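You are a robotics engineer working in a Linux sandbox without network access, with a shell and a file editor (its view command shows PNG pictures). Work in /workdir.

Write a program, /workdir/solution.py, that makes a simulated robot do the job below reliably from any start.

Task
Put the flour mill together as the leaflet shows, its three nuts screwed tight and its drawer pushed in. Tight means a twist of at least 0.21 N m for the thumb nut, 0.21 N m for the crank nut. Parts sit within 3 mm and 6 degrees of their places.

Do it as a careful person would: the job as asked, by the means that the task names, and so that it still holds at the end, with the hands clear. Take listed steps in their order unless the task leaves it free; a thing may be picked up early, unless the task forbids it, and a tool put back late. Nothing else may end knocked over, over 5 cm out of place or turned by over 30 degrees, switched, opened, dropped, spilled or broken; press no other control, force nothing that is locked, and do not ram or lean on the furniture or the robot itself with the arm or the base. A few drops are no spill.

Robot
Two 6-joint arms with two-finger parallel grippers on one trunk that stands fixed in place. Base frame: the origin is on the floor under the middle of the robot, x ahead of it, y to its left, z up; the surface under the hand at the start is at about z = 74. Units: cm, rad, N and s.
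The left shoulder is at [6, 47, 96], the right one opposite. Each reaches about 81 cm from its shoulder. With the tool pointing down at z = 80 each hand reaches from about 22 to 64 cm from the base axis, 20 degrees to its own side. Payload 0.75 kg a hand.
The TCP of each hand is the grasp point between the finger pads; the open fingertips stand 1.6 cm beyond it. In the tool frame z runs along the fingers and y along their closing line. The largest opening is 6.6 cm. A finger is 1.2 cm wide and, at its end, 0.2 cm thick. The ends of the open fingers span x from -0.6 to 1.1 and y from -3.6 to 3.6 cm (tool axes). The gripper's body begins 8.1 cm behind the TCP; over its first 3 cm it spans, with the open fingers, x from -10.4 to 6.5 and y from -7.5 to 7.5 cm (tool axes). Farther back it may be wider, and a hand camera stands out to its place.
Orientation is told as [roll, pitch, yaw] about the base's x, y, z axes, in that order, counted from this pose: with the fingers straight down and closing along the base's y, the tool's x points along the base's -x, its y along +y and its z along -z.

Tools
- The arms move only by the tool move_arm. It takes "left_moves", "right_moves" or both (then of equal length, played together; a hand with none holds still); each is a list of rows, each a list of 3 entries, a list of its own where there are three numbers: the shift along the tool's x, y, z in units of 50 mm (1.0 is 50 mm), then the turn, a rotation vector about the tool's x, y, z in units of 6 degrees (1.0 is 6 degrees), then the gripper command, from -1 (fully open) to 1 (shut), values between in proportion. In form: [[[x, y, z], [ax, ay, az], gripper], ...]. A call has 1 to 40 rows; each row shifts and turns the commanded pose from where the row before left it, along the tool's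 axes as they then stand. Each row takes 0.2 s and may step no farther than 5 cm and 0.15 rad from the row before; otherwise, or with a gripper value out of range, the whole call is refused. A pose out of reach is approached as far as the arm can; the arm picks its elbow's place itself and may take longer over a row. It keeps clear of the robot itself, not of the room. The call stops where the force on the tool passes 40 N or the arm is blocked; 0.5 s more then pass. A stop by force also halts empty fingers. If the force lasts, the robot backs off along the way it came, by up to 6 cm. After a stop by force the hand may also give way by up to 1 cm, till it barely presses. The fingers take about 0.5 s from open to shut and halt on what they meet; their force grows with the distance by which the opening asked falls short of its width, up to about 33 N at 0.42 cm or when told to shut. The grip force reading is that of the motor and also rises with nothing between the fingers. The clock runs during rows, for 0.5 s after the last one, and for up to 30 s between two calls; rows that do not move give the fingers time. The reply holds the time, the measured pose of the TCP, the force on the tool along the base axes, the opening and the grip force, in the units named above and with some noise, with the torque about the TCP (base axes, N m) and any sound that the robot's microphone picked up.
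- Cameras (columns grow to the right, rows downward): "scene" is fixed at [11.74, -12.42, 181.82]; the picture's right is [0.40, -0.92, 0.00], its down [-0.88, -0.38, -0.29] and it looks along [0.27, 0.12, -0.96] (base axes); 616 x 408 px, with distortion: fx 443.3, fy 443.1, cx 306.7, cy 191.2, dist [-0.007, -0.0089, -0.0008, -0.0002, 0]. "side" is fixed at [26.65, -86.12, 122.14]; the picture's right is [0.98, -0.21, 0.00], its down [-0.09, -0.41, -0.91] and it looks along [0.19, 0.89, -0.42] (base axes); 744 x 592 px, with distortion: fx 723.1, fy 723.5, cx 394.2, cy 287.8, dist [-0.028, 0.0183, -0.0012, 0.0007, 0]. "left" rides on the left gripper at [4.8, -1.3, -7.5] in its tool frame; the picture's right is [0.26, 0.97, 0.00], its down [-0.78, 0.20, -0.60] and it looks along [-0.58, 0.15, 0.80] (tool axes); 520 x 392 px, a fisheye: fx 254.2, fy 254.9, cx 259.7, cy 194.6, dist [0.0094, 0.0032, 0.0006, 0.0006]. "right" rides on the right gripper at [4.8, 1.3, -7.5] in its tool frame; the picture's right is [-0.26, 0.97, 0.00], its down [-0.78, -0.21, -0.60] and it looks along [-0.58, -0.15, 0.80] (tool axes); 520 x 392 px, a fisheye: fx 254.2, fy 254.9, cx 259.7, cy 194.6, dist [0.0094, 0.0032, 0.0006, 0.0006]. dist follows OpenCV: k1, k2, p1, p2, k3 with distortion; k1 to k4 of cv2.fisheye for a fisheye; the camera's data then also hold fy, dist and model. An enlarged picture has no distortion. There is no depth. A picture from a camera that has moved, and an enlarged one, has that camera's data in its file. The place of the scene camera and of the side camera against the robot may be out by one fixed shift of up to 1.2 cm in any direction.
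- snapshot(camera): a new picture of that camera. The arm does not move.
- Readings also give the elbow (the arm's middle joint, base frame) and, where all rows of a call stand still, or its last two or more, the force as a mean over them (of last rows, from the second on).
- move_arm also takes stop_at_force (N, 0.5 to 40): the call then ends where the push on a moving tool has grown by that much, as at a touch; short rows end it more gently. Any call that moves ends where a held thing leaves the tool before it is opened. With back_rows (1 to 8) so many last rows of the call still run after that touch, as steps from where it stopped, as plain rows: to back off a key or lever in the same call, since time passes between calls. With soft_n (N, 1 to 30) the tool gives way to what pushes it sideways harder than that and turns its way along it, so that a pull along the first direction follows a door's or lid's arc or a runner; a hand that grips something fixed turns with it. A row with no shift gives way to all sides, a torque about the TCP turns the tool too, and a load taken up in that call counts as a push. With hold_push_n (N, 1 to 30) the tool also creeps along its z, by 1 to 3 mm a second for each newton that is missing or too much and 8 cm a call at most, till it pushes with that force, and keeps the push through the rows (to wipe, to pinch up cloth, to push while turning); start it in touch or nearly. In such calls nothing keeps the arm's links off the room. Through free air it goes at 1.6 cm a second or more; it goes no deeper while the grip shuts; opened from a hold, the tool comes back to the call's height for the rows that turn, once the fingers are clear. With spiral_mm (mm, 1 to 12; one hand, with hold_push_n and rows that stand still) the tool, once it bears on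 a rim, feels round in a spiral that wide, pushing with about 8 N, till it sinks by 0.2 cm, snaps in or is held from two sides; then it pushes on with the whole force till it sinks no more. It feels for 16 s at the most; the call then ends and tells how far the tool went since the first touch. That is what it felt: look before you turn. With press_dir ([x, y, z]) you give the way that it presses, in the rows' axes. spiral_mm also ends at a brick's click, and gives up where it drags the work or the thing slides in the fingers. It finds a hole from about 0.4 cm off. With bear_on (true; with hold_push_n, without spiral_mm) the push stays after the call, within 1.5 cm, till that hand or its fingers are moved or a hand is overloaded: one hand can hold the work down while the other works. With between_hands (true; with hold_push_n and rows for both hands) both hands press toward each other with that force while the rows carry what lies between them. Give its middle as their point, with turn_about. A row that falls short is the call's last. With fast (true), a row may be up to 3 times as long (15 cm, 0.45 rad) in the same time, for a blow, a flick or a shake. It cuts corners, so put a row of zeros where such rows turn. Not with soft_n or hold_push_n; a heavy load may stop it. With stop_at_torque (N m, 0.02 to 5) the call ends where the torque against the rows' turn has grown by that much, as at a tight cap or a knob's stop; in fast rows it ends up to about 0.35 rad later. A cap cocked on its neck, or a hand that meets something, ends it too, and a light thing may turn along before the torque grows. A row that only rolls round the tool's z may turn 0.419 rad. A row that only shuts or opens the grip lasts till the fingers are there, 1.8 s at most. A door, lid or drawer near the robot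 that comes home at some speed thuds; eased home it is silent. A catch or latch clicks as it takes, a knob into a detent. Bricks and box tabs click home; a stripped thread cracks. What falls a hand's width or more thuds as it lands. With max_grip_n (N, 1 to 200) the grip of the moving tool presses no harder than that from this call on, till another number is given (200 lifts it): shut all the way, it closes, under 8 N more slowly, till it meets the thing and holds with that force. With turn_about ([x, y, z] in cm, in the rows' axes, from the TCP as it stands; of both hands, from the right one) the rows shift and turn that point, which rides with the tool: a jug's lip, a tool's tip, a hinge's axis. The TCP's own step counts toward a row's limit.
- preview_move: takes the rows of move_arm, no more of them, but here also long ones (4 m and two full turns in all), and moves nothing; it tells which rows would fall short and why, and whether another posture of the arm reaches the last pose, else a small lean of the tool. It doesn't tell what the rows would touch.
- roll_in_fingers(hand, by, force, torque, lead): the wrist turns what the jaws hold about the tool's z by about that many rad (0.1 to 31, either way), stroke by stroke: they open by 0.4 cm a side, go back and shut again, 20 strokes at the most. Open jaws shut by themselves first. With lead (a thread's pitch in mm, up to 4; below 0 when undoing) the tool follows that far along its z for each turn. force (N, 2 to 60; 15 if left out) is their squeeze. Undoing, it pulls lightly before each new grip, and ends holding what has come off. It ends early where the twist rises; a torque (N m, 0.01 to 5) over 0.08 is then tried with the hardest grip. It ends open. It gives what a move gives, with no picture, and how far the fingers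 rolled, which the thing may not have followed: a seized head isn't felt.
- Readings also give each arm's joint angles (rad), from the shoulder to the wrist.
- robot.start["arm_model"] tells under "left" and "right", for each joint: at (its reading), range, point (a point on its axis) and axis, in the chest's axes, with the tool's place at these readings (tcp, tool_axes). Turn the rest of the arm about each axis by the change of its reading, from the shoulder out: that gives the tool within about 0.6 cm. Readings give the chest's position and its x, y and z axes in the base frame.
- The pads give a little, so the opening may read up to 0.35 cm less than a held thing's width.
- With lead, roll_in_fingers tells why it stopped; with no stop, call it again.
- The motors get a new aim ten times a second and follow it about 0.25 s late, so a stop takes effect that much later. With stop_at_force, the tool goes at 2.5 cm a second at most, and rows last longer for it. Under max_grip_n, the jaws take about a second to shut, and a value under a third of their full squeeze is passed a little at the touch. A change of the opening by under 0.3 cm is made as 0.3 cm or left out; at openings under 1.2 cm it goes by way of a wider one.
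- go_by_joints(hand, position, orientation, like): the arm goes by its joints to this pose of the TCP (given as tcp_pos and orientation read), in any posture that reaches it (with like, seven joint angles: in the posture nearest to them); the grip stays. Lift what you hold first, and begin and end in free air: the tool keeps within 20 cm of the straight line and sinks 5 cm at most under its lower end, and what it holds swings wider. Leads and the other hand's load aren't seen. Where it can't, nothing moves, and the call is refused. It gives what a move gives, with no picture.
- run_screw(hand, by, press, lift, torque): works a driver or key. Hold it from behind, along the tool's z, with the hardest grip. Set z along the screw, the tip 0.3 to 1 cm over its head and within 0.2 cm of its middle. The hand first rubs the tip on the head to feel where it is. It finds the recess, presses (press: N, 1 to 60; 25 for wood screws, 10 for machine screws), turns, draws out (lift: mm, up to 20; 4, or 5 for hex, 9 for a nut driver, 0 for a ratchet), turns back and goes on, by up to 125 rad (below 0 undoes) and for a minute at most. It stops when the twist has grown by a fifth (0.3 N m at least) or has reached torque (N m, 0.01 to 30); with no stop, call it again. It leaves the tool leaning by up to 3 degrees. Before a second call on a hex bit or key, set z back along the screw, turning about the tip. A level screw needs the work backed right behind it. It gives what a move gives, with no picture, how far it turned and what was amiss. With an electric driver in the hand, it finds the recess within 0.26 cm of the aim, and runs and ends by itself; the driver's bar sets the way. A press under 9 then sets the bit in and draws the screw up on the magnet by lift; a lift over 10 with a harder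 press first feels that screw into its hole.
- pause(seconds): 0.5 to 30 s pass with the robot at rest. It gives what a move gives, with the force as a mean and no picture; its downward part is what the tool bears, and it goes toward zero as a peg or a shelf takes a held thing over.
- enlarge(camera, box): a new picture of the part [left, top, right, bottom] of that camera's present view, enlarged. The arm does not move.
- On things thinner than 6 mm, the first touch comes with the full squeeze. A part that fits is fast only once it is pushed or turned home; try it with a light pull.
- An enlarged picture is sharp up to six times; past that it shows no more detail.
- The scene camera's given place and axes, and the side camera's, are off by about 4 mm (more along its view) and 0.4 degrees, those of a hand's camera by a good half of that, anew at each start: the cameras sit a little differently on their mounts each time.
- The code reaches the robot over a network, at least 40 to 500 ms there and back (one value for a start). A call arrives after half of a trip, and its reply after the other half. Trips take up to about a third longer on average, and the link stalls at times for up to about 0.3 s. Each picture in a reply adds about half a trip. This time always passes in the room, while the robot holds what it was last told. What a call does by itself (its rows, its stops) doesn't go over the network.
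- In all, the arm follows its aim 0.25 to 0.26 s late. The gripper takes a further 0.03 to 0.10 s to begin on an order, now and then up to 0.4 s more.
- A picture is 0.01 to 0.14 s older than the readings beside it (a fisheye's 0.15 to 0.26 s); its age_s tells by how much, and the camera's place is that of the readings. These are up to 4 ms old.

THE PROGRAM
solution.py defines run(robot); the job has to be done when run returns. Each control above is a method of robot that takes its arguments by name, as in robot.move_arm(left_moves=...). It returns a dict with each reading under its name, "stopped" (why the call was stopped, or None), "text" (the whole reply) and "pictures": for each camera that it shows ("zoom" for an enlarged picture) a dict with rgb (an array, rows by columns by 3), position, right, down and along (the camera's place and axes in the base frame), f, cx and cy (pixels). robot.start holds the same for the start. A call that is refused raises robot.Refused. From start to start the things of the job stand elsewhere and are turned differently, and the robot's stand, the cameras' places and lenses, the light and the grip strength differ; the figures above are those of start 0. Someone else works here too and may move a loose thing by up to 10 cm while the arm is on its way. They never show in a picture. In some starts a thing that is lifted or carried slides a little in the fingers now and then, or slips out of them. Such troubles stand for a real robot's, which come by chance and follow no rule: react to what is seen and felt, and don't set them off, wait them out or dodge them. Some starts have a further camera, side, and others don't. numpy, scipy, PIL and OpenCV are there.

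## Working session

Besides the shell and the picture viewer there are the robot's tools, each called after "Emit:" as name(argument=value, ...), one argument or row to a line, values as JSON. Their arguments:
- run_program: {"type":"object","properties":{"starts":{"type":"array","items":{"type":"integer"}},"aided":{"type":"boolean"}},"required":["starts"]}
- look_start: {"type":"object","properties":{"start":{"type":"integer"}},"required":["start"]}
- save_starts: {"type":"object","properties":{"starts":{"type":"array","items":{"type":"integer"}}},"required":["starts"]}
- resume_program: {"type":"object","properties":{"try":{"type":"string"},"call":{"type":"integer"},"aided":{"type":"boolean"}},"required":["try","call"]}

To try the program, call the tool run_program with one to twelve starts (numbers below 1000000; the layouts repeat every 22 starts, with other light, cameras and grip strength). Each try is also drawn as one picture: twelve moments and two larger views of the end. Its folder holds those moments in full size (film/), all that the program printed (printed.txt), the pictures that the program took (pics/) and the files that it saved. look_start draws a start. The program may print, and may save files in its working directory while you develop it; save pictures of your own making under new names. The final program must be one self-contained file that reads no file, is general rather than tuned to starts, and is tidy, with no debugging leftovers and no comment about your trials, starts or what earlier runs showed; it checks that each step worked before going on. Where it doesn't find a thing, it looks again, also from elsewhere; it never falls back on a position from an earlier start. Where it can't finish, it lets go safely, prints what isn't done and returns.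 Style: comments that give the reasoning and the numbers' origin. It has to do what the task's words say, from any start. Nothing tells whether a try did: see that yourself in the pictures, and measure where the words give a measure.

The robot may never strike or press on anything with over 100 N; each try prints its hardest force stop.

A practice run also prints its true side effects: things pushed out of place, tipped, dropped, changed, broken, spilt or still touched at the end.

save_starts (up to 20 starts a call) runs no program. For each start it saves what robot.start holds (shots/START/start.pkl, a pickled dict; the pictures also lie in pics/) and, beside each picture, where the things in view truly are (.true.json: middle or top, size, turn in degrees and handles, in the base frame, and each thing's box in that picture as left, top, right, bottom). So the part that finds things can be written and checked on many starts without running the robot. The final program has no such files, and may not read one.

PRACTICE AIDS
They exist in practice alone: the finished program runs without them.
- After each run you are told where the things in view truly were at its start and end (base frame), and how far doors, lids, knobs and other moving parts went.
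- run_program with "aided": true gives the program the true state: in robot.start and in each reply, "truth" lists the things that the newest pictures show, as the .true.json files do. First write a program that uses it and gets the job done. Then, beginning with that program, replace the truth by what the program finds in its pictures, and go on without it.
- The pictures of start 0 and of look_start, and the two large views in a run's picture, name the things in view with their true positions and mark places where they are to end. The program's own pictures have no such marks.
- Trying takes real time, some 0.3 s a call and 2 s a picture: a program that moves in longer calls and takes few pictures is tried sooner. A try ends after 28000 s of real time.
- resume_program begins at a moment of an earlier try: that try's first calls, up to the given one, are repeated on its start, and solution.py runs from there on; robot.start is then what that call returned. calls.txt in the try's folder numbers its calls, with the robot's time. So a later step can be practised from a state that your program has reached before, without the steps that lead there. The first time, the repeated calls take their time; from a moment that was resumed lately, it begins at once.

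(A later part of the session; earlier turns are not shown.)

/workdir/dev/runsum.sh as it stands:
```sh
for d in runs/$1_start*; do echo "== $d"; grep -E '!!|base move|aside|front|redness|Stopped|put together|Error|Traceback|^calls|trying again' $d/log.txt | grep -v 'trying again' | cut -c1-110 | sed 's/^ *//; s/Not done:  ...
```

Emit:
run_program(
  starts=[110,111,113,116,118,119,122,123,124,125,128,129],
  aided=true,
)

```text
start 110: the program ran to its end; ended at 1950 s after 1228 calls; force stops 0; side effects: none; picture: runs/056_start110/film.png
truly, at the start (base frame, cm): flour mill base middle [46.5, -2.0, 83.5], turned -92.0 degrees; flour drawer middle [38.0, -36.5, 76.2], turned 87.0 degrees; bushing middle [46.3, 39.1, 76.9], turned -93.0 degrees; bushing middle [46.0, 33.1, 76.9], turned -93.0 degrees; spindle middle [52.5, 22.8, 82.1], turned -93.0 degrees; cone burr middle [45.1, 25.7, 77.6], turned -93.0 degrees; burr housing middle [29.4, -10.7, 76.3], turned -30.0 degrees; hopper middle [39.7, -24.7, 76.6], turned -153.0 degrees; spacer middle [53.8, 38.8, 80.4], turned -93.0 degrees; spacer middle [53.5, 32.8, 80.4], turned -93.0 degrees; bridge bar middle [38.5, 33.5, 77.2], turned -93.0 degrees; crank middle [48.8, -26.3, 76.9], turned 87.0 degrees; thumb nut middle [34.8, 11.6, 74.7], turned 65.0 degrees; thumb nut middle [30.4, 1.7, 74.7], turned -32.0 degrees; crank nut middle [38.4, 21.5, 77.3], turned 87.0 degrees; mill parts board middle [45.9, 30.1, 76.0], turned -93.0 degrees
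truly, at the end (base frame, cm): flour mill base middle [47.5, -0.4, 83.5], turned -80.0 degrees; flour drawer middle [45.3, -0.8, 77.4], turned -80.0 degrees; bushing middle [47.5, -0.4, 91.4], turned 131.0 degrees; bushing middle [47.5, -0.3, 80.7], turned -158.0 degrees; spindle middle [47.5, -0.4, 87.7], turned 96.0 degrees; cone burr middle [47.5, -0.4, 83.8], turned 97.0 degrees; burr housing middle [47.5, -0.4, 83.1], turned 101.0 degrees; hopper middle [47.4, -0.4, 87.3], turned -69.0 degrees; spacer middle [46.5, 5.1, 86.0], turned -167.0 degrees; spacer middle [48.4, -5.9, 86.0], turned -171.0 degrees; bridge bar middle [47.5, -0.4, 90.9], turned 100.0 degrees; crank middle [48.3, -5.4, 95.3], turned -81.0 degrees; thumb nut middle [46.5, 5.1, 92.1], turned -44.0 degrees; thumb nut middle [48.5, -5.9, 92.1], turned -146.0 degrees; crank nut middle [47.5, -0.5, 95.7], turned 111.0 degrees; pusher middle [36.1, -63.8, 79.6], turned -90.0 degrees
The mill is put together.
calls 1228 clock 1950.4 cpu 173

start 111: the program ran to its end; ended at 1864 s after 1213 calls; force stops 0; side effects: none; picture: runs/056_start111/film.png
truly, at the start (base frame, cm): flour mill base middle [47.1, 3.9, 83.5], turned -89.0 degrees; flour drawer middle [44.0, -38.8, 76.2], turned -135.0 degrees; bushing middle [42.9, 41.7, 76.9], turned -100.0 degrees; bushing middle [41.8, 35.8, 76.9], turned -100.0 degrees; spindle middle [47.0, 24.8, 82.1], turned -100.0 degrees; cone burr middle [40.0, 28.5, 77.6], turned -100.0 degrees; burr housing middle [31.1, -22.8, 76.3], turned -43.0 degrees; hopper middle [31.6, -8.6, 76.6], turned 73.0 degrees; spacer middle [50.2, 40.4, 80.4], turned -100.0 degrees; spacer middle [49.2, 34.5, 80.4], turned -100.0 degrees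; bridge bar middle [34.4, 37.2, 77.2], turned -100.0 degrees; crank middle [44.9, -22.5, 76.9], turned 71.0 degrees; thumb nut middle [50.8, -11.6, 74.7], turned 104.0 degrees; thumb nut middle [31.7, 4.8, 74.7], turned 103.0 degrees; crank nut middle [32.8, 25.2, 77.3], turned 80.0 degrees; mill parts board middle [41.3, 32.9, 76.0], turned -100.0 degrees
truly, at the end (base frame, cm): flour mill base middle [47.1, 3.9, 83.5], turned -89.0 degrees; flour drawer middle [44.8, 3.9, 77.4], turned -89.0 degrees; bushing middle [47.1, 4.0, 80.7], turned 17.0 degrees; bushing middle [47.0, 3.9, 91.4], turned -54.0 degrees; spindle middle [47.0, 3.9, 87.7], turned -5.0 degrees; cone burr middle [47.1, 4.0, 83.8], turned -96.0 degrees; burr housing middle [47.0, 4.0, 83.1], turned 91.0 degrees; hopper middle [47.0, 3.9, 87.3], turned -44.0 degrees; spacer middle [47.0, 9.6, 86.0], turned -74.0 degrees; spacer middle [47.1, -1.6, 86.0], turned 151.0 degrees; bridge bar middle [47.0, 4.0, 90.9], turned 91.0 degrees; crank middle [47.0, -1.0, 95.3], turned -90.0 degrees; thumb nut middle [47.2, -1.7, 92.1], turned 21.0 degrees; thumb nut middle [47.0, 9.5, 92.1], turned -57.0 degrees; crank nut middle [47.0, 3.8, 95.7], turned 140.0 degrees; pusher middle [36.1, -58.8, 79.6], turned -90.0 degrees
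The mill is put together.
calls 1213 clock 1864.2 cpu 229

start 113: the program ran to its end; ended at 1789 s after 1097 calls; force stops 0; side effects: none; picture: runs/056_start113/film.png
truly, at the start (base frame, cm): flour mill base middle [46.1, 8.0, 83.5], turned -90.0 degrees; flour drawer middle [33.8, -29.2, 76.2], turned 43.0 degrees; bushing middle [45.1, 49.4, 76.9], turned -89.0 degrees; bushing middle [45.2, 43.4, 76.9], turned -89.0 degrees; spindle middle [52.4, 33.5, 82.1], turned -89.0 degrees; cone burr middle [44.9, 35.8, 77.6], turned -89.0 degrees; burr housing middle [30.2, -12.6, 76.3], turned 111.0 degrees; hopper middle [44.6, -12.4, 76.6], turned -64.0 degrees; spacer middle [52.6, 49.5, 80.4], turned -89.0 degrees; spacer middle [52.7, 43.5, 80.4], turned -89.0 degrees; bridge bar middle [37.7, 43.2, 77.2], turned -89.0 degrees; crank middle [49.1, -27.1, 76.9], turned 113.0 degrees; thumb nut middle [27.8, 7.4, 74.7], turned -85.0 degrees; thumb nut middle [34.7, 1.7, 74.7], turned 141.0 degrees; crank nut middle [38.5, 31.2, 77.3], turned 91.0 degrees; flour mill leaflet middle [64.7, -1.7, 87.3], turned -89.0 degrees
truly, at the end (base frame, cm): flour mill base middle [46.1, 8.0, 83.5], turned -89.0 degrees; flour drawer middle [43.9, 8.0, 77.4], turned -89.0 degrees; bushing middle [46.1, 8.0, 91.4], turned -73.0 degrees; bushing middle [46.1, 8.0, 80.7], turned -137.0 degrees; spindle middle [46.1, 8.0, 87.7], turned -2.0 degrees; cone burr middle [46.1, 8.1, 83.8], turned -92.0 degrees; burr housing middle [46.0, 8.0, 83.1], turned -89.0 degrees; hopper middle [46.1, 7.9, 87.3], turned -2.0 degrees; spacer middle [46.0, 13.6, 86.0], turned -88.0 degrees; spacer middle [46.1, 2.4, 86.0], turned 166.0 degrees; bridge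 bar middle [46.1, 8.0, 90.9], turned 91.0 degrees; crank middle [46.1, 3.1, 95.3], turned -90.0 degrees; thumb nut middle [46.0, 13.6, 92.1], turned -83.0 degrees; thumb nut middle [46.2, 2.4, 92.1], turned 161.0 degrees; crank nut middle [46.1, 7.9, 95.7], turned -157.0 degrees; pusher middle [36.1, -53.8, 79.6], turned -90.0 degrees
The mill is put together.
calls 1097 clock 1789.1 cpu 181

start 116: the program ran to its end; ended at 2252 s after 1246 calls; force stops 0; side effects: none; picture: runs/056_start116/film.png
truly, at the start (base frame, cm): flour mill base middle [46.8, -6.4, 83.5], turned -90.0 degrees; flour drawer middle [33.1, -39.6, 76.2], turned 108.0 degrees; bushing middle [39.0, 29.6, 76.9], turned -84.0 degrees; bushing middle [39.6, 23.6, 76.9], turned -84.0 degrees; spindle middle [47.5, 14.4, 82.1], turned -84.0 degrees; cone burr middle [39.8, 16.1, 77.6], turned -84.0 degrees; burr housing middle [34.6, -15.2, 76.3], turned -93.0 degrees; hopper middle [45.8, -26.3, 76.6], turned 178.0 degrees; spacer middle [46.4, 30.3, 80.4], turned -84.0 degrees; spacer middle [47.0, 24.4, 80.4], turned -84.0 degrees; bridge bar middle [32.1, 22.9, 77.2], turned -84.0 degrees; crank middle [46.7, -40.9, 76.9], turned 43.0 degrees; thumb nut middle [32.1, -2.0, 74.7], turned 102.0 degrees; thumb nut middle [35.6, -26.7, 74.7], turned -29.0 degrees; crank nut middle [33.8, 11.0, 77.3], turned 96.0 degrees; mill parts board middle [39.9, 20.6, 76.0], turned -84.0 degrees
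truly, at the end (base frame, cm): flour mill base middle [47.0, -6.2, 83.5], turned -88.0 degrees; flour drawer middle [44.8, -6.3, 77.4], turned -88.0 degrees; bushing middle [47.1, -6.2, 80.7], turned -141.0 degrees; bushing middle [47.0, -6.2, 91.4], turned -3.0 degrees; spindle middle [47.0, -6.2, 87.7], turned -93.0 degrees; cone burr middle [47.0, -6.2, 83.8], turned -92.0 degrees; burr housing middle [47.0, -6.1, 83.1], turned -88.0 degrees; hopper middle [47.1, -6.1, 87.3], turned -163.0 degrees; spacer middle [46.8, -0.6, 86.0], turned 32.0 degrees; spacer middle [47.2, -11.8, 86.0], turned 75.0 degrees; bridge bar middle [47.0, -6.1, 90.9], turned -88.0 degrees; crank middle [47.2, -11.1, 95.4], turned -88.0 degrees; thumb nut middle [46.8, -0.6, 92.1], turned -176.0 degrees; thumb nut middle [47.3, -11.8, 92.1], turned 17.0 degrees; crank nut middle [47.0, -6.3, 95.7], turned -23.0 degrees; pusher middle [36.1, -68.8, 79.6], turned -90.0 degrees
The mill is put together.
calls 1246 clock 2252.0 cpu 171

start 118: the program ran to its end; ended at 1795 s after 1150 calls; force stops 0; side effects: none; picture: runs/056_start118/film.png
truly, at the start (base frame, cm): flour mill base middle [45.5, 0.8, 83.5], turned -88.0 degrees; flour drawer middle [31.9, -36.1, 76.2], turned 165.0 degrees; bushing middle [40.7, 38.3, 76.9], turned -94.0 degrees; bushing middle [40.3, 32.3, 76.9], turned -94.0 degrees; spindle middle [46.6, 21.8, 82.1], turned -94.0 degrees; cone burr middle [39.3, 24.8, 77.6], turned -94.0 degrees; burr housing middle [32.0, -17.3, 76.3], turned -93.0 degrees; hopper middle [47.9, -18.8, 76.6], turned 86.0 degrees; spacer middle [48.2, 37.8, 80.4], turned -94.0 degrees; spacer middle [47.8, 31.8, 80.4], turned -94.0 degrees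; bridge bar middle [32.8, 32.8, 77.2], turned -94.0 degrees; crank middle [40.3, -31.0, 76.9], turned -83.0 degrees; thumb nut middle [55.4, 12.1, 74.7], turned 133.0 degrees; thumb nut middle [33.4, -2.3, 74.7], turned 103.0 degrees; crank nut middle [32.5, 20.8, 77.3], turned 86.0 degrees; mill parts board middle [40.1, 29.3, 76.0], turned -94.0 degrees
truly, at the end (base frame, cm): flour mill base middle [46.0, -0.4, 83.5], turned -99.0 degrees; flour drawer middle [43.8, 0.0, 77.4], turned -99.0 degrees; bushing middle [46.0, -0.3, 80.8], turned -23.0 degrees; bushing middle [46.0, -0.4, 91.4], turned -59.0 degrees; spindle middle [46.0, -0.4, 87.7], turned -101.0 degrees; cone burr middle [46.0, -0.4, 83.8], turned 79.0 degrees; burr housing middle [46.0, -0.4, 83.1], turned 81.0 degrees; hopper middle [46.0, -0.4, 87.3], turned 108.0 degrees; spacer middle [46.9, 5.1, 86.0], turned -70.0 degrees; spacer middle [45.1, -5.9, 86.0], turned 154.0 degrees; bridge bar middle [46.0, -0.4, 90.9], turned 81.0 degrees; crank middle [45.2, -5.4, 95.3], turned -99.0 degrees; thumb nut middle [46.9, 5.1, 92.1], turned 91.0 degrees; thumb nut middle [45.1, -5.9, 92.1], turned 153.0 degrees; crank nut middle [46.0, -0.5, 95.7], turned -73.0 degrees; pusher middle [36.1, -58.8, 79.6], turned -90.0 degrees
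The mill is put together.
calls 1150 clock 1794.9 cpu 179

start 119: the program ran to its end; ended at 1972 s after 1253 calls; force stops 0; side effects: none; picture: runs/056_start119/film.png
truly, at the start (base frame, cm): flour mill base middle [46.2, -5.5, 83.5], turned -90.0 degrees; flour drawer middle [37.5, -50.2, 76.2], turned -98.0 degrees; bushing middle [37.9, 34.5, 76.9], turned -90.0 degrees; bushing middle [37.9, 28.5, 76.9], turned -90.0 degrees; spindle middle [45.0, 18.5, 82.1], turned -90.0 degrees; cone burr middle [37.5, 21.0, 77.6], turned -90.0 degrees; burr housing middle [31.3, -3.7, 76.3], turned 135.0 degrees; hopper middle [46.3, -29.8, 76.6], turned 123.0 degrees; spacer middle [45.4, 34.6, 80.4], turned -90.0 degrees; spacer middle [45.4, 28.6, 80.4], turned -90.0 degrees; bridge bar middle [30.4, 28.4, 77.2], turned -90.0 degrees; crank middle [33.8, -29.9, 76.9], turned 131.0 degrees; thumb nut middle [50.6, -18.5, 74.7], turned -164.0 degrees; thumb nut middle [52.2, 8.0, 74.7], turned 95.0 degrees; crank nut middle [31.0, 16.4, 77.3], turned 90.0 degrees; mill parts board middle [37.9, 25.5, 76.0], turned -90.0 degrees
truly, at the end (base frame, cm): flour mill base middle [46.3, -6.0, 83.5], turned -93.0 degrees; flour drawer middle [44.0, -5.9, 77.4], turned -93.0 degrees; bushing middle [46.3, -6.1, 91.4], turned -11.0 degrees; bushing middle [46.3, -6.0, 80.8], turned -166.0 degrees; spindle middle [46.3, -6.1, 87.7], turned 82.0 degrees; cone burr middle [46.3, -6.0, 83.8], turned 82.0 degrees; burr housing middle [46.2, -6.1, 83.1], turned -93.0 degrees; hopper middle [46.3, -6.1, 87.3], turned 154.0 degrees; spacer middle [46.6, -0.5, 86.0], turned -50.0 degrees; spacer middle [45.9, -11.6, 86.0], turned 148.0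 degrees; bridge bar middle [46.3, -6.1, 90.9], turned 87.0 degrees; crank middle [46.0, -11.1, 95.3], turned -94.0 degrees; thumb nut middle [46.0, -11.6, 92.1], turned 148.0 degrees; thumb nut middle [46.6, -0.4, 92.1], turned 97.0 degrees; crank nut middle [46.3, -6.2, 95.7], turned 147.0 degrees; pusher middle [36.1, -68.8, 79.6], turned -90.0 degrees
The mill is put together.
calls 1253 clock 1971.8 cpu 212

start 122: the program ran to its end; ended at 1219 s after 827 calls; force stops 0; side effects: none; picture: runs/056_start122/film.png
truly, at the start (base frame, cm): flour mill base middle [56.1, 3.0, 83.5], turned -90.0 degrees; flour drawer middle [50.7, -40.5, 76.2], turned 30.0 degrees; bushing middle [54.4, 42.8, 76.9], turned -98.0 degrees; bushing middle [53.6, 36.8, 76.9], turned -98.0 degrees; spindle middle [59.1, 26.0, 82.1], turned -98.0 degrees; cone burr middle [52.0, 29.5, 77.6], turned -98.0 degrees; burr housing middle [42.9, -22.4, 76.3], turned -69.0 degrees; hopper middle [56.2, -23.6, 76.6], turned 79.0 degrees; spacer middle [61.9, 41.7, 80.4], turned -98.0 degrees; spacer middle [61.0, 35.8, 80.4], turned -98.0 degrees; bridge bar middle [46.2, 37.9, 77.2], turned -98.0 degrees; crank middle [41.8, -1.3, 76.9], turned 179.0 degrees; thumb nut middle [41.4, 14.3, 74.7], turned 160.0 degrees; thumb nut middle [39.7, 3.8, 74.7], turned 150.0 degrees; crank nut middle [45.0, 25.9, 77.3], turned 82.0 degrees; flour mill leaflet middle [74.5, -16.0, 87.3], turned -92.0 degrees
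truly, at the end (base frame, cm): flour mill base middle [56.1, 3.0, 83.5], turned -90.0 degrees; flour drawer middle [50.7, -40.5, 76.2], turned 30.0 degrees; bushing middle [56.1, 3.0, 80.7], turned 0.0 degrees; bushing middle [53.6, 36.8, 76.9], turned -98.0 degrees; spindle middle [56.2, 3.0, 87.6], turned -44.0 degrees; cone burr middle [56.2, 3.0, 83.8], turned -44.0 degrees; burr housing middle [49.5, -13.0, 76.3], turned -27.0 degrees; hopper middle [56.2, -23.6, 76.6], turned 79.0 degrees; spacer middle [61.9, 41.7, 80.4], turned -98.0 degrees; spacer middle [61.0, 35.8, 80.4], turned -98.0 degrees; bridge bar middle [46.2, 37.9, 77.2], turned -98.0 degrees; crank middle [42.2, -3.6, 76.9], turned 154.0 degrees; thumb nut middle [41.4, 14.3, 74.7], turned 160.0 degrees; thumb nut middle [39.7, 3.8, 74.7], turned 150.0 degrees; crank nut middle [45.0, 25.9, 77.3], turned 82.0 degrees; pusher middle [46.1, -58.8, 79.6], turned -90.0 degrees
Stopped: the housing is not where it was. Not done: burr housing, first spacer, second spacer, hopper, bridge, upper bushing, first thumb nut, second 
calls 827 clock 1219.0 cpu 410

start 123: the program ran to its end; ended at 1949 s after 1174 calls; force stops 0; side effects: none; picture: runs/056_start123/film.png
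truly, at the start (base frame, cm): flour mill base middle [46.1, -2.0, 83.5], turned -90.0 degrees; flour drawer middle [35.1, -36.6, 76.2], turned -162.0 degrees; bushing middle [38.8, 39.2, 76.9], turned -90.0 degrees; bushing middle [38.8, 33.2, 76.9], turned -90.0 degrees; spindle middle [45.9, 23.2, 82.1], turned -90.0 degrees; cone burr middle [38.4, 25.7, 77.6], turned -90.0 degrees; burr housing middle [32.5, -12.0, 76.3], turned 117.0 degrees; hopper middle [47.3, -19.3, 76.6], turned -24.0 degrees; spacer middle [46.3, 39.2, 80.4], turned -90.0 degrees; spacer middle [46.3, 33.2, 80.4], turned -90.0 degrees; bridge bar middle [31.3, 33.2, 77.2], turned -90.0 degrees; crank middle [47.9, -45.1, 76.9], turned -136.0 degrees; thumb nut middle [34.3, 13.2, 74.7], turned 95.0 degrees; thumb nut middle [51.4, 10.8, 74.7], turned 68.0 degrees; crank nut middle [31.9, 21.2, 77.3], turned 90.0 degrees; mill parts board middle [38.9, 30.2, 76.0], turned -90.0 degrees
truly, at the end (base frame, cm): flour mill base middle [46.8, -2.3, 83.5], turned -86.0 degrees; flour drawer middle [44.6, -2.4, 77.4], turned -86.0 degrees; bushing middle [46.8, -2.3, 91.4], turned 107.0 degrees; bushing middle [46.8, -2.2, 80.7], turned -138.0 degrees; spindle middle [46.8, -2.3, 87.7], turned 86.0 degrees; cone burr middle [46.8, -2.2, 83.8], turned 175.0 degrees; burr housing middle [46.7, -2.2, 83.1], turned -86.0 degrees; hopper middle [46.8, -2.2, 87.3], turned -7.0 degrees; spacer middle [46.4, 3.4, 86.0], turned 78.0 degrees; spacer middle [47.2, -7.8, 86.0], turned -131.0 degrees; bridge bar middle [46.8, -2.2, 90.9], turned 94.0 degrees; crank middle [47.1, -7.2, 95.4], turned -86.0 degrees; thumb nut middle [46.4, 3.3, 92.1], turned -81.0 degrees; thumb nut middle [47.2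, -7.8, 92.1], turned 54.0 degrees; crank nut middle [46.8, -2.4, 95.7], turned -131.0 degrees; pusher middle [36.1, -63.8, 79.6], turned -90.0 degrees
The mill is put together.
calls 1174 clock 1949.2 cpu 190

start 124: the program ran to its end; ended at 1126 s after 731 calls; force stops 0; side effects: fm nut0 on the floor; picture: runs/056_start124/film.png
truly, at the start (base frame, cm): flour mill base middle [44.4, -4.6, 83.5], turned -90.0 degrees; flour drawer middle [44.4, -50.2, 76.2], turned -175.0 degrees; bushing middle [49.4, 36.0, 76.9], turned -79.0 degrees; bushing middle [50.6, 30.1, 76.9], turned -79.0 degrees; spindle middle [59.4, 21.6, 82.1], turned -79.0 degrees; cone burr middle [51.6, 22.6, 77.6], turned -79.0 degrees; burr housing middle [30.6, -24.8, 76.3], turned 94.0 degrees; hopper middle [41.6, -22.0, 76.6], turned 180.0 degrees; spacer middle [56.8, 37.4, 80.4], turned -79.0 degrees; spacer middle [58.0, 31.5, 80.4], turned -79.0 degrees; bridge bar middle [43.2, 28.6, 77.2], turned -79.0 degrees; crank middle [32.0, -51.5, 76.9], turned 114.0 degrees; thumb nut middle [33.2, -9.3, 74.7], turned -72.0 degrees; thumb nut middle [32.9, 6.3, 74.7], turned -110.0 degrees; crank nut middle [46.0, 17.0, 77.3], turned 101.0 degrees; flour mill leaflet middle [63.6, -20.1, 87.3], turned -89.0 degrees
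truly, at the end (base frame, cm): flour mill base middle [44.5, -4.5, 83.5], turned -89.0 degrees; flour drawer middle [44.4, -50.2, 76.2], turned -175.0 degrees; bushing middle [44.5, -4.5, 80.7], turned -149.0 degrees; bushing middle [44.5, -4.4, 91.3], turned -29.0 degrees; spindle middle [44.5, -4.4, 87.6], turned -136.0 degrees; cone burr middle [44.5, -4.4, 83.8], turned -136.0 degrees; burr housing middle [44.5, -4.5, 83.1], turned -89.0 degrees; hopper middle [44.5, -4.4, 87.3], turned -140.0 degrees; spacer middle [44.4, 1.1, 86.0], turned 1.0 degrees; spacer middle [44.6, -10.1, 86.0], turned 166.0 degrees; bridge bar middle [44.5, -4.4, 90.9], turned 91.0 degrees; crank middle [32.0, -51.5, 76.9], turned 114.0 degrees; thumb nut middle [31.6, 1.4, 0.8], turned -16.0 degrees; thumb nut middle [44.4, 1.1, 92.1], turned -43.0 degrees; crank nut middle [46.0, 17.0, 77.3], turned 101.0 degrees; pusher middle [36.1, -63.8, 79.6], turned -90.0 degrees
Stopped: no hand can get at the thumb nut. Not done: second thumb nut, crank, crank nut, drawer.
calls 731 clock 1117.6 cpu 135

start 125: the program ran to its end; ended at 2360 s after 1633 calls; force stops 0; side effects: none; picture: runs/056_start125/film.png
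truly, at the start (base frame, cm): flour mill base middle [54.3, 1.6, 83.5], turned -90.0 degrees; flour drawer middle [45.7, -44.6, 76.2], turned -29.0 degrees; bushing middle [60.1, 38.5, 76.9], turned -92.0 degrees; bushing middle [59.9, 32.5, 76.9], turned -92.0 degrees; spindle middle [66.5, 22.2, 82.1], turned -92.0 degrees; cone burr middle [59.1, 25.0, 77.6], turned -92.0 degrees; burr housing middle [46.9, -19.9, 76.3], turned 93.0 degrees; hopper middle [56.8, -21.2, 76.6], turned -96.0 degrees; spacer middle [67.6, 38.2, 80.4], turned -92.0 degrees; spacer middle [67.4, 32.2, 80.4], turned -92.0 degrees; bridge bar middle [52.4, 32.7, 77.2], turned -92.0 degrees; crank middle [60.2, -34.1, 76.9], turned -92.0 degrees; thumb nut middle [40.4, 4.5, 74.7], turned 142.0 degrees; thumb nut middle [41.0, -3.6, 74.7], turned -167.0 degrees; crank nut middle [52.5, 20.7, 77.3], turned 88.0 degrees
truly, at the end (base frame, cm): flour mill base middle [55.5, 2.8, 83.5], turned -78.0 degrees; flour drawer middle [53.4, 2.3, 77.4], turned -78.0 degrees; bushing middle [55.5, 2.8, 80.7], turned -9.0 degrees; bushing middle [55.6, 2.7, 91.4], turned -47.0 degrees; spindle middle [55.6, 2.7, 87.7], turned -82.0 degrees; cone burr middle [55.6, 2.8, 83.8], turned -172.0 degrees; burr housing middle [55.5, 2.7, 83.1], turned -78.0 degrees; hopper middle [55.6, 2.7, 87.3], turned -14.0 degrees; spacer middle [54.4, 8.3, 86.0], turned -108.0 degrees; spacer middle [56.7, -2.7, 86.0], turned -34.0 degrees; bridge bar middle [55.6, 2.8, 90.9], turned -78.0 degrees; crank middle [56.5, -2.2, 95.3], turned -79.0 degrees; thumb nut middle [54.4, 8.3, 92.1], turned 30.0 degrees; thumb nut middle [56.7, -2.7, 92.1], turned 86.0 degrees; crank nut middle [55.6, 2.6, 95.7], turned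 19.0 degrees; pusher middle [46.1, -63.8, 79.6], turned -90.0 degrees
The mill is put together.
calls 1633 clock 2360.4 cpu 304

start 128: the program ran to its end; ended at 2162 s after 1236 calls; force stops 0; side effects: none; picture: runs/056_start128/film.png
truly, at the start (base frame, cm): flour mill base middle [46.9, -2.8, 83.5], turned -89.0 degrees; flour drawer middle [39.0, -40.3, 76.2], turned -86.0 degrees; bushing middle [48.0, 33.3, 76.9], turned -88.0 degrees; bushing middle [48.2, 27.3, 76.9], turned -88.0 degrees; spindle middle [55.5, 17.5, 82.1], turned -88.0 degrees; cone burr middle [47.9, 19.8, 77.6], turned -88.0 degrees; burr housing middle [31.1, -25.4, 76.3], turned 119.0 degrees; hopper middle [45.3, -21.7, 76.6], turned -83.0 degrees; spacer middle [55.5, 33.5, 80.4], turned -88.0 degrees; spacer middle [55.7, 27.5, 80.4], turned -88.0 degrees; bridge bar middle [40.7, 27.0, 77.2], turned -88.0 degrees; crank middle [51.6, -39.3, 76.9], turned -97.0 degrees; thumb nut middle [32.2, -14.5, 74.7], turned 20.0 degrees; thumb nut middle [36.3, -7.7, 74.7], turned -155.0 degrees; crank nut middle [41.5, 15.1, 77.3], turned 92.0 degrees; mill parts board middle [48.3, 24.3, 76.0], turned -88.0 degrees
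truly, at the end (base frame, cm): flour mill base middle [47.3, -2.9, 83.5], turned -89.0 degrees; flour drawer middle [45.0, -2.8, 77.4], turned -89.0 degrees; bushing middle [47.3, -2.8, 80.7], turned -145.0 degrees; bushing middle [47.3, -3.0, 91.4], turned 150.0 degrees; spindle middle [47.3, -2.9, 87.7], turned -93.0 degrees; cone burr middle [47.3, -2.9, 83.8], turned -93.0 degrees; burr housing middle [47.2, -2.9, 83.1], turned -89.0 degrees; hopper middle [47.2, -3.0, 87.3], turned -49.0 degrees; spacer middle [47.2, 2.7, 86.0], turned -74.0 degrees; spacer middle [47.3, -8.5, 86.0], turned -103.0 degrees; bridge bar middle [47.2, -2.9, 90.9], turned 91.0 degrees; crank middle [47.3, -8.0, 95.3], turned -90.0 degrees; thumb nut middle [47.3, -8.5, 92.1], turned 37.0 degrees; thumb nut middle [47.2, 2.7, 92.1], turned 144.0 degrees; crank nut middle [47.3, -3.1, 95.7], turned 96.0 degrees; pusher middle [36.1, -63.8, 79.6], turned -90.0 degrees
The mill is put together.
calls 1236 clock 2161.7 cpu 170

start 129: the program ran to its end; ended at 2591 s after 1662 calls; force stops 0; side effects: none; picture: runs/056_start129/film.png
truly, at the start (base frame, cm): flour mill base middle [57.2, 10.8, 83.5], turned -92.0 degrees; flour drawer middle [45.8, -35.8, 76.2], turned -15.0 degrees; bushing middle [61.7, 46.0, 76.9], turned -95.0 degrees; bushing middle [61.1, 40.0, 76.9], turned -95.0 degrees; spindle middle [67.3, 29.5, 82.1], turned -95.0 degrees; cone burr middle [60.0, 32.6, 77.6], turned -95.0 degrees; burr housing middle [42.2, -18.4, 76.3], turned 100.0 degrees; hopper middle [54.5, -6.1, 76.6], turned 66.0 degrees; spacer middle [69.1, 45.4, 80.4], turned -95.0 degrees; spacer middle [68.6, 39.4, 80.4], turned -95.0 degrees; bridge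 bar middle [53.7, 40.7, 77.2], turned -95.0 degrees; crank middle [42.4, 7.3, 76.9], turned 28.0 degrees; thumb nut middle [41.9, -4.6, 74.7], turned 101.0 degrees; thumb nut middle [42.0, 17.2, 74.7], turned 78.0 degrees; crank nut middle [53.1, 28.7, 77.3], turned 85.0 degrees; mill parts board middle [60.9, 37.0, 76.0], turned -95.0 degrees
truly, at the end (base frame, cm): flour mill base middle [49.6, 7.1, 83.5], turned -30.0 degrees; flour drawer middle [48.4, 5.1, 77.4], turned -30.0 degrees; bushing middle [49.5, 7.1, 80.7], turned 51.0 degrees; bushing middle [49.5, 7.1, 91.4], turned -174.0 degrees; spindle middle [49.5, 7.1, 87.7], turned -37.0 degrees; cone burr middle [49.5, 7.1, 83.8], turned 52.0 degrees; burr housing middle [49.5, 7.1, 83.1], turned 150.0 degrees; hopper middle [49.5, 7.2, 87.3], turned 19.0 degrees; spacer middle [44.6, 9.9, 86.0], turned -102.0 degrees; spacer middle [54.4, 4.3, 86.0], turned 106.0 degrees; bridge bar middle [49.5, 7.1, 90.9], turned 150.0 degrees; crank middle [53.9, 4.7, 95.4], turned -29.0 degrees; thumb nut middle [54.4, 4.3, 92.1], turned 48.0 degrees; thumb nut middle [44.7, 9.8, 92.1], turned -1.0 degrees; crank nut middle [49.6, 7.0, 95.7], turned -166.0 degrees; pusher middle [46.1, -53.8, 79.6], turned -90.0 degrees
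The mill is put together.
calls 1662 clock 2590.6 cpu 375
```

```bash
cd /workdir && sh dev/runsum.sh 056
```

```text
== runs/056_start110
front 25.5 fence -40.8 -59.78127020091296;redness 1.0 0.0 0.381;redness 1.0 0.0 0.303;redness 1.0 -0.02 0.323;!! the left arm was stopped: stopped in row 4 (left hand): the held thing left the tool; the commanded pose is;aside drawer [34. 0.01] 158 0;The mill is put together.;calls 1228 clock 1950.4 cpu 173;
== runs/056_start111
front 26.5 fence -46.0 -55.026255022915855;redness 1.0 nan nan;redness 1.0 -0.05 0.262;redness 1.0 -0.04 0.280;aside housing [34. 12.] 135 0;!! the left arm was stopped: stopped in row 7 (left hand): the held thing left the tool; the commanded pose is;aside crank [38.51 -1.87] 158 0;The mill is put together.;calls 1213 clock 1864.2 cpu 229;
== runs/056_start113
front 25.5 fence -35.1 -55.101487726965324;redness 1.0 0.007 0.010;redness 1.0 -0.02 0.313;redness 1.0 0.0 0.364;!! the bushing is not where it was call 61 clock 104.6;aside housing [34. -9.] 68 0;aside crank [35.87 -4.51] 112 0;The mill is put together.;calls 1097 clock 1789.1 cpu 181;
== runs/056_start116
front 45 fence -46.3 None;redness -1.0 nan nan;redness 1.0 0.073 0.379;redness 1.0 0.066 0.429;aside spacer [37. 3.] 0 0;aside bridge [ 31. -12.] 112 0;aside drawer [31. -3.01] 23 0;The mill is put together.;calls 1246 clock 2252.0 cpu 171;
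== runs/056_start118
front 26.0 fence -43.5 -54.988094928610884;redness 1.0 0.037 0.371;redness 1.0 0.036 0.309;redness 1.0 0.027 0.323;!! the bushing is not where it was call 58 clock 104.2;!! the right arm was stopped: stopped in row 4 (right hand): the held thing left the tool; the commanded pose ;The mill is put together.;calls 1150 clock 1794.9 cpu 179;
== runs/056_start119
front 26.0 fence -53.6 None;redness -1.0 nan nan;redness 1.0 0.015 0.301;redness 1.0 0.048 0.384;aside housing [34. -3.] 68 0;aside spacer [34. 3.] 0 0;!! the bushing is not where it was call 451 clock 659.4;!! the right arm was stopped: stopped in row 5 (right hand): the held thing left the tool; the commanded pose ;aside drawer [30.99 0. ] -113 0;The mill is put together.;calls 1253 clock 1971.8 cpu 212;
== runs/056_start122
front 36.0 fence -46.7 -53.23175108936996;redness 1.0 nan nan;redness 1.0 -0.04 0.325;!! the base is not where it was call 52 clock 106.1;redness 1.0 nan nan;redness 1.0 -0.04 0.327;!! the base is not where it was call 89 clock 148.3;redness 1.0 nan nan;redness 1.0 -0.04 0.309;!! the base is not where it was call 125 clock 190.2;redness 1.0 nan nan;redness 1.0 -0.04 0.311;!! the base is not where it was call 162 clock 233.5;redness 1.0 nan nan;redness 1.0 -0.03 0.327;!! the base is not where it was call 198 clock 275.2;redness 1.0 nan nan;redness 1.0 -0.04 0.321;!! the base is not where it was call 234 clock 317.9;redness 1.0 nan nan;redness 1.0 -0.03 0.319;!! the base is not where it was call 270 clock 359.5;redness 1.0 nan nan;redness 1.0 -0.04 0.335;redness 1.0 0.016 0.393;base move 4.2 1.5 [ 52.69 4.41 -126.41] ['crank'];aside crank [ 50.89 -12. ] 180 0;!! the crank is not where it was call 310 clock 410.9;base move 8.1 1.5 [ 53.57 3.57 -128.59] ['crank'];aside crank [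 53.89 -12. ] 180 0;!! the crank is not where it was call 339 clock 455.3;base move 8.3 1.5 [ 53.59 3.56 -128.54] ['crank'];aside crank [ 53.89 -12. ] 180 0;!! the crank is not where it was call 364 clock 492.9;base move 8.3 1.5 [ 53.59 3.55 -128.52] ['crank'];aside crank [ 53.89 -12. ] 180 0;!! the crank is not where it was call 392 clock 535.3;base move 8.4 1.5 [ 53.62 3.53 -128.49] ['crank'];aside crank [ 53.89 -12. ] 180 0;!! the crank is not where it was call 417 clock 572.5;base move 8.4 1.5 [ 53.61 3.53 -128.49] ['crank'];aside crank [ 53.89 -12. ] 180 0;!! the crank is not where it was call 445 clock 614.5;base move 8.4 1.5 [ 53.61 3.53 -128.48] ['crank'];aside crank [ 53.89 -12. ] 180 0;!! the crank is not where it was call 473 clock 655.6;base move 8.4 1.5 [ 53.59 3.52 -128.48] ['crank'];aside crank [ 53.89 -12. ] 180 0;!! the crank is not where it was call 501 clock 697.0;aside housing [ 49. -12.] 158 0;!! the housing is not where it was call 669 clock 949.9;aside housing [ 40. -15.] 112 0;!! the housing is not where it was call 691 clock 986.5;aside housing [ 40. -15.] 112 0;!! the housing is not where it was call 713 clock 1025.8;aside housing [ 40. -15.] 112 0;!! the housing is not where it was call 735 clock 1064.0;aside housing [ 40. -15.] 112 0;!! the housing is not where it was call 760 clock 1105.8;aside housing [ 43. -18.] 112 0;!! the housing is not where it was call 782 clock 1141.2;aside housing [ 43. -18.] 112 0;!! the housing is not where it was call 804 clock 1176.8;aside housing [ 43. -18.] 112 0;!! the housing is not where it was call 826 clock 1212.4;Stopped: the housing is not where it was. at burr housing;calls 827 clock 1219.0 cpu 410;
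== runs/056_start123
front 25.0 fence -49.6 None;redness 1.0 -0.04 0.329;redness 1.0 -0.03 0.289;redness 1.0 -0.08 0.283;aside housing [34. 0.] 68 0;aside spacer [34. 6.] 0 0;The mill is put together.;calls 1174 clock 1949.2 cpu 190;
== runs/056_start124
front 25.5 fence -57.0 None;redness -1.0 nan nan;redness 1.0 0.034 0.279;redness 1.0 0.028 0.316;aside housing [ 31. -21.] 90 0;aside spacer [37. 9.] 0 0;!! the right arm was stopped: stopped in row 20 (right hand): the held thing left the tool; the commanded pose;!! the thumb nut is not where it seemed to be call 708 clock 1107.4;!! no hand can get at the thumb nut call 731 clock 1117.6;!! no hand can get at the thumb nut call 731 clock 1117.6;!! no hand can get at the thumb nut call 731 clock 1117.6;!! no hand can get at the thumb nut call 731 clock 1117.6;!! no hand can get at the thumb nut call 731 clock 1117.6;!! no hand can get at the thumb nut call 731 clock 1117.6;Stopped: no hand can get at the thumb nut. at second thumb nut;calls 731 clock 1117.6 cpu 135;
== runs/056_start125
front 35.5 fence -50.0 -57.953240455000326;redness -1.0 nan nan;redness 1.0 0.0 0.325;redness 1.0 0.010 0.365;aside housing [ 40. -15.] 90 0;!! the right arm was stopped: stopped in row 5 (right hand): the held thing left the tool; the commanded pose ;aside housing [ 46. -30.] 68 0;aside thumb nut [ 49. -12.] 0 0;aside housing [40. -6.] 90 0;aside spacer [43. -6.] 0 0;!! the left arm was stopped: stopped in row 5 (left hand): the held thing left the tool; the commanded pose is;aside crank [38.49 -7.13] -23 0;!! the right arm was stopped: stopped in row 5 (right hand): the held thing left the tool; the commanded pose ;aside crank [38.49 -7.13] -23 0;The mill is put together.;calls 1633 clock 2360.4 cpu 304;
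== runs/056_start128
front 31.0 fence -45.9 None;redness -1.0 nan nan;redness 1.0 0.009 0.305;redness 1.0 0.0 0.357;aside housing [ 34. -21.] 45 0;aside spacer [37. -3.] 0 0;aside drawer [34. -9.01] 23 0;The mill is put together.;calls 1236 clock 2161.7 cpu 170;
== runs/056_start129
front 34.5 fence -42.3 -51.80875532777975;redness -1.0 0.130 0.130;redness 1.0 -0.00 0.374;redness 1.0 -0.00 0.374;base move 9.0 2.8 [ 51.68 8.25 -14.61] [49.08 6.65 5.32] ['crank'];aside crank [ 50.87 -16.51] 112 0;aside housing [ 40. -18.] 68 0;!! the right arm was stopped: stopped in row 5 (right hand): the held thing left the tool; the commanded pose ;aside spacer [ 40. -12.] 0 0;aside crank [37. -4.89] 90 0;The mill is put together.;calls 1662 clock 2590.6 cpu 375;
```

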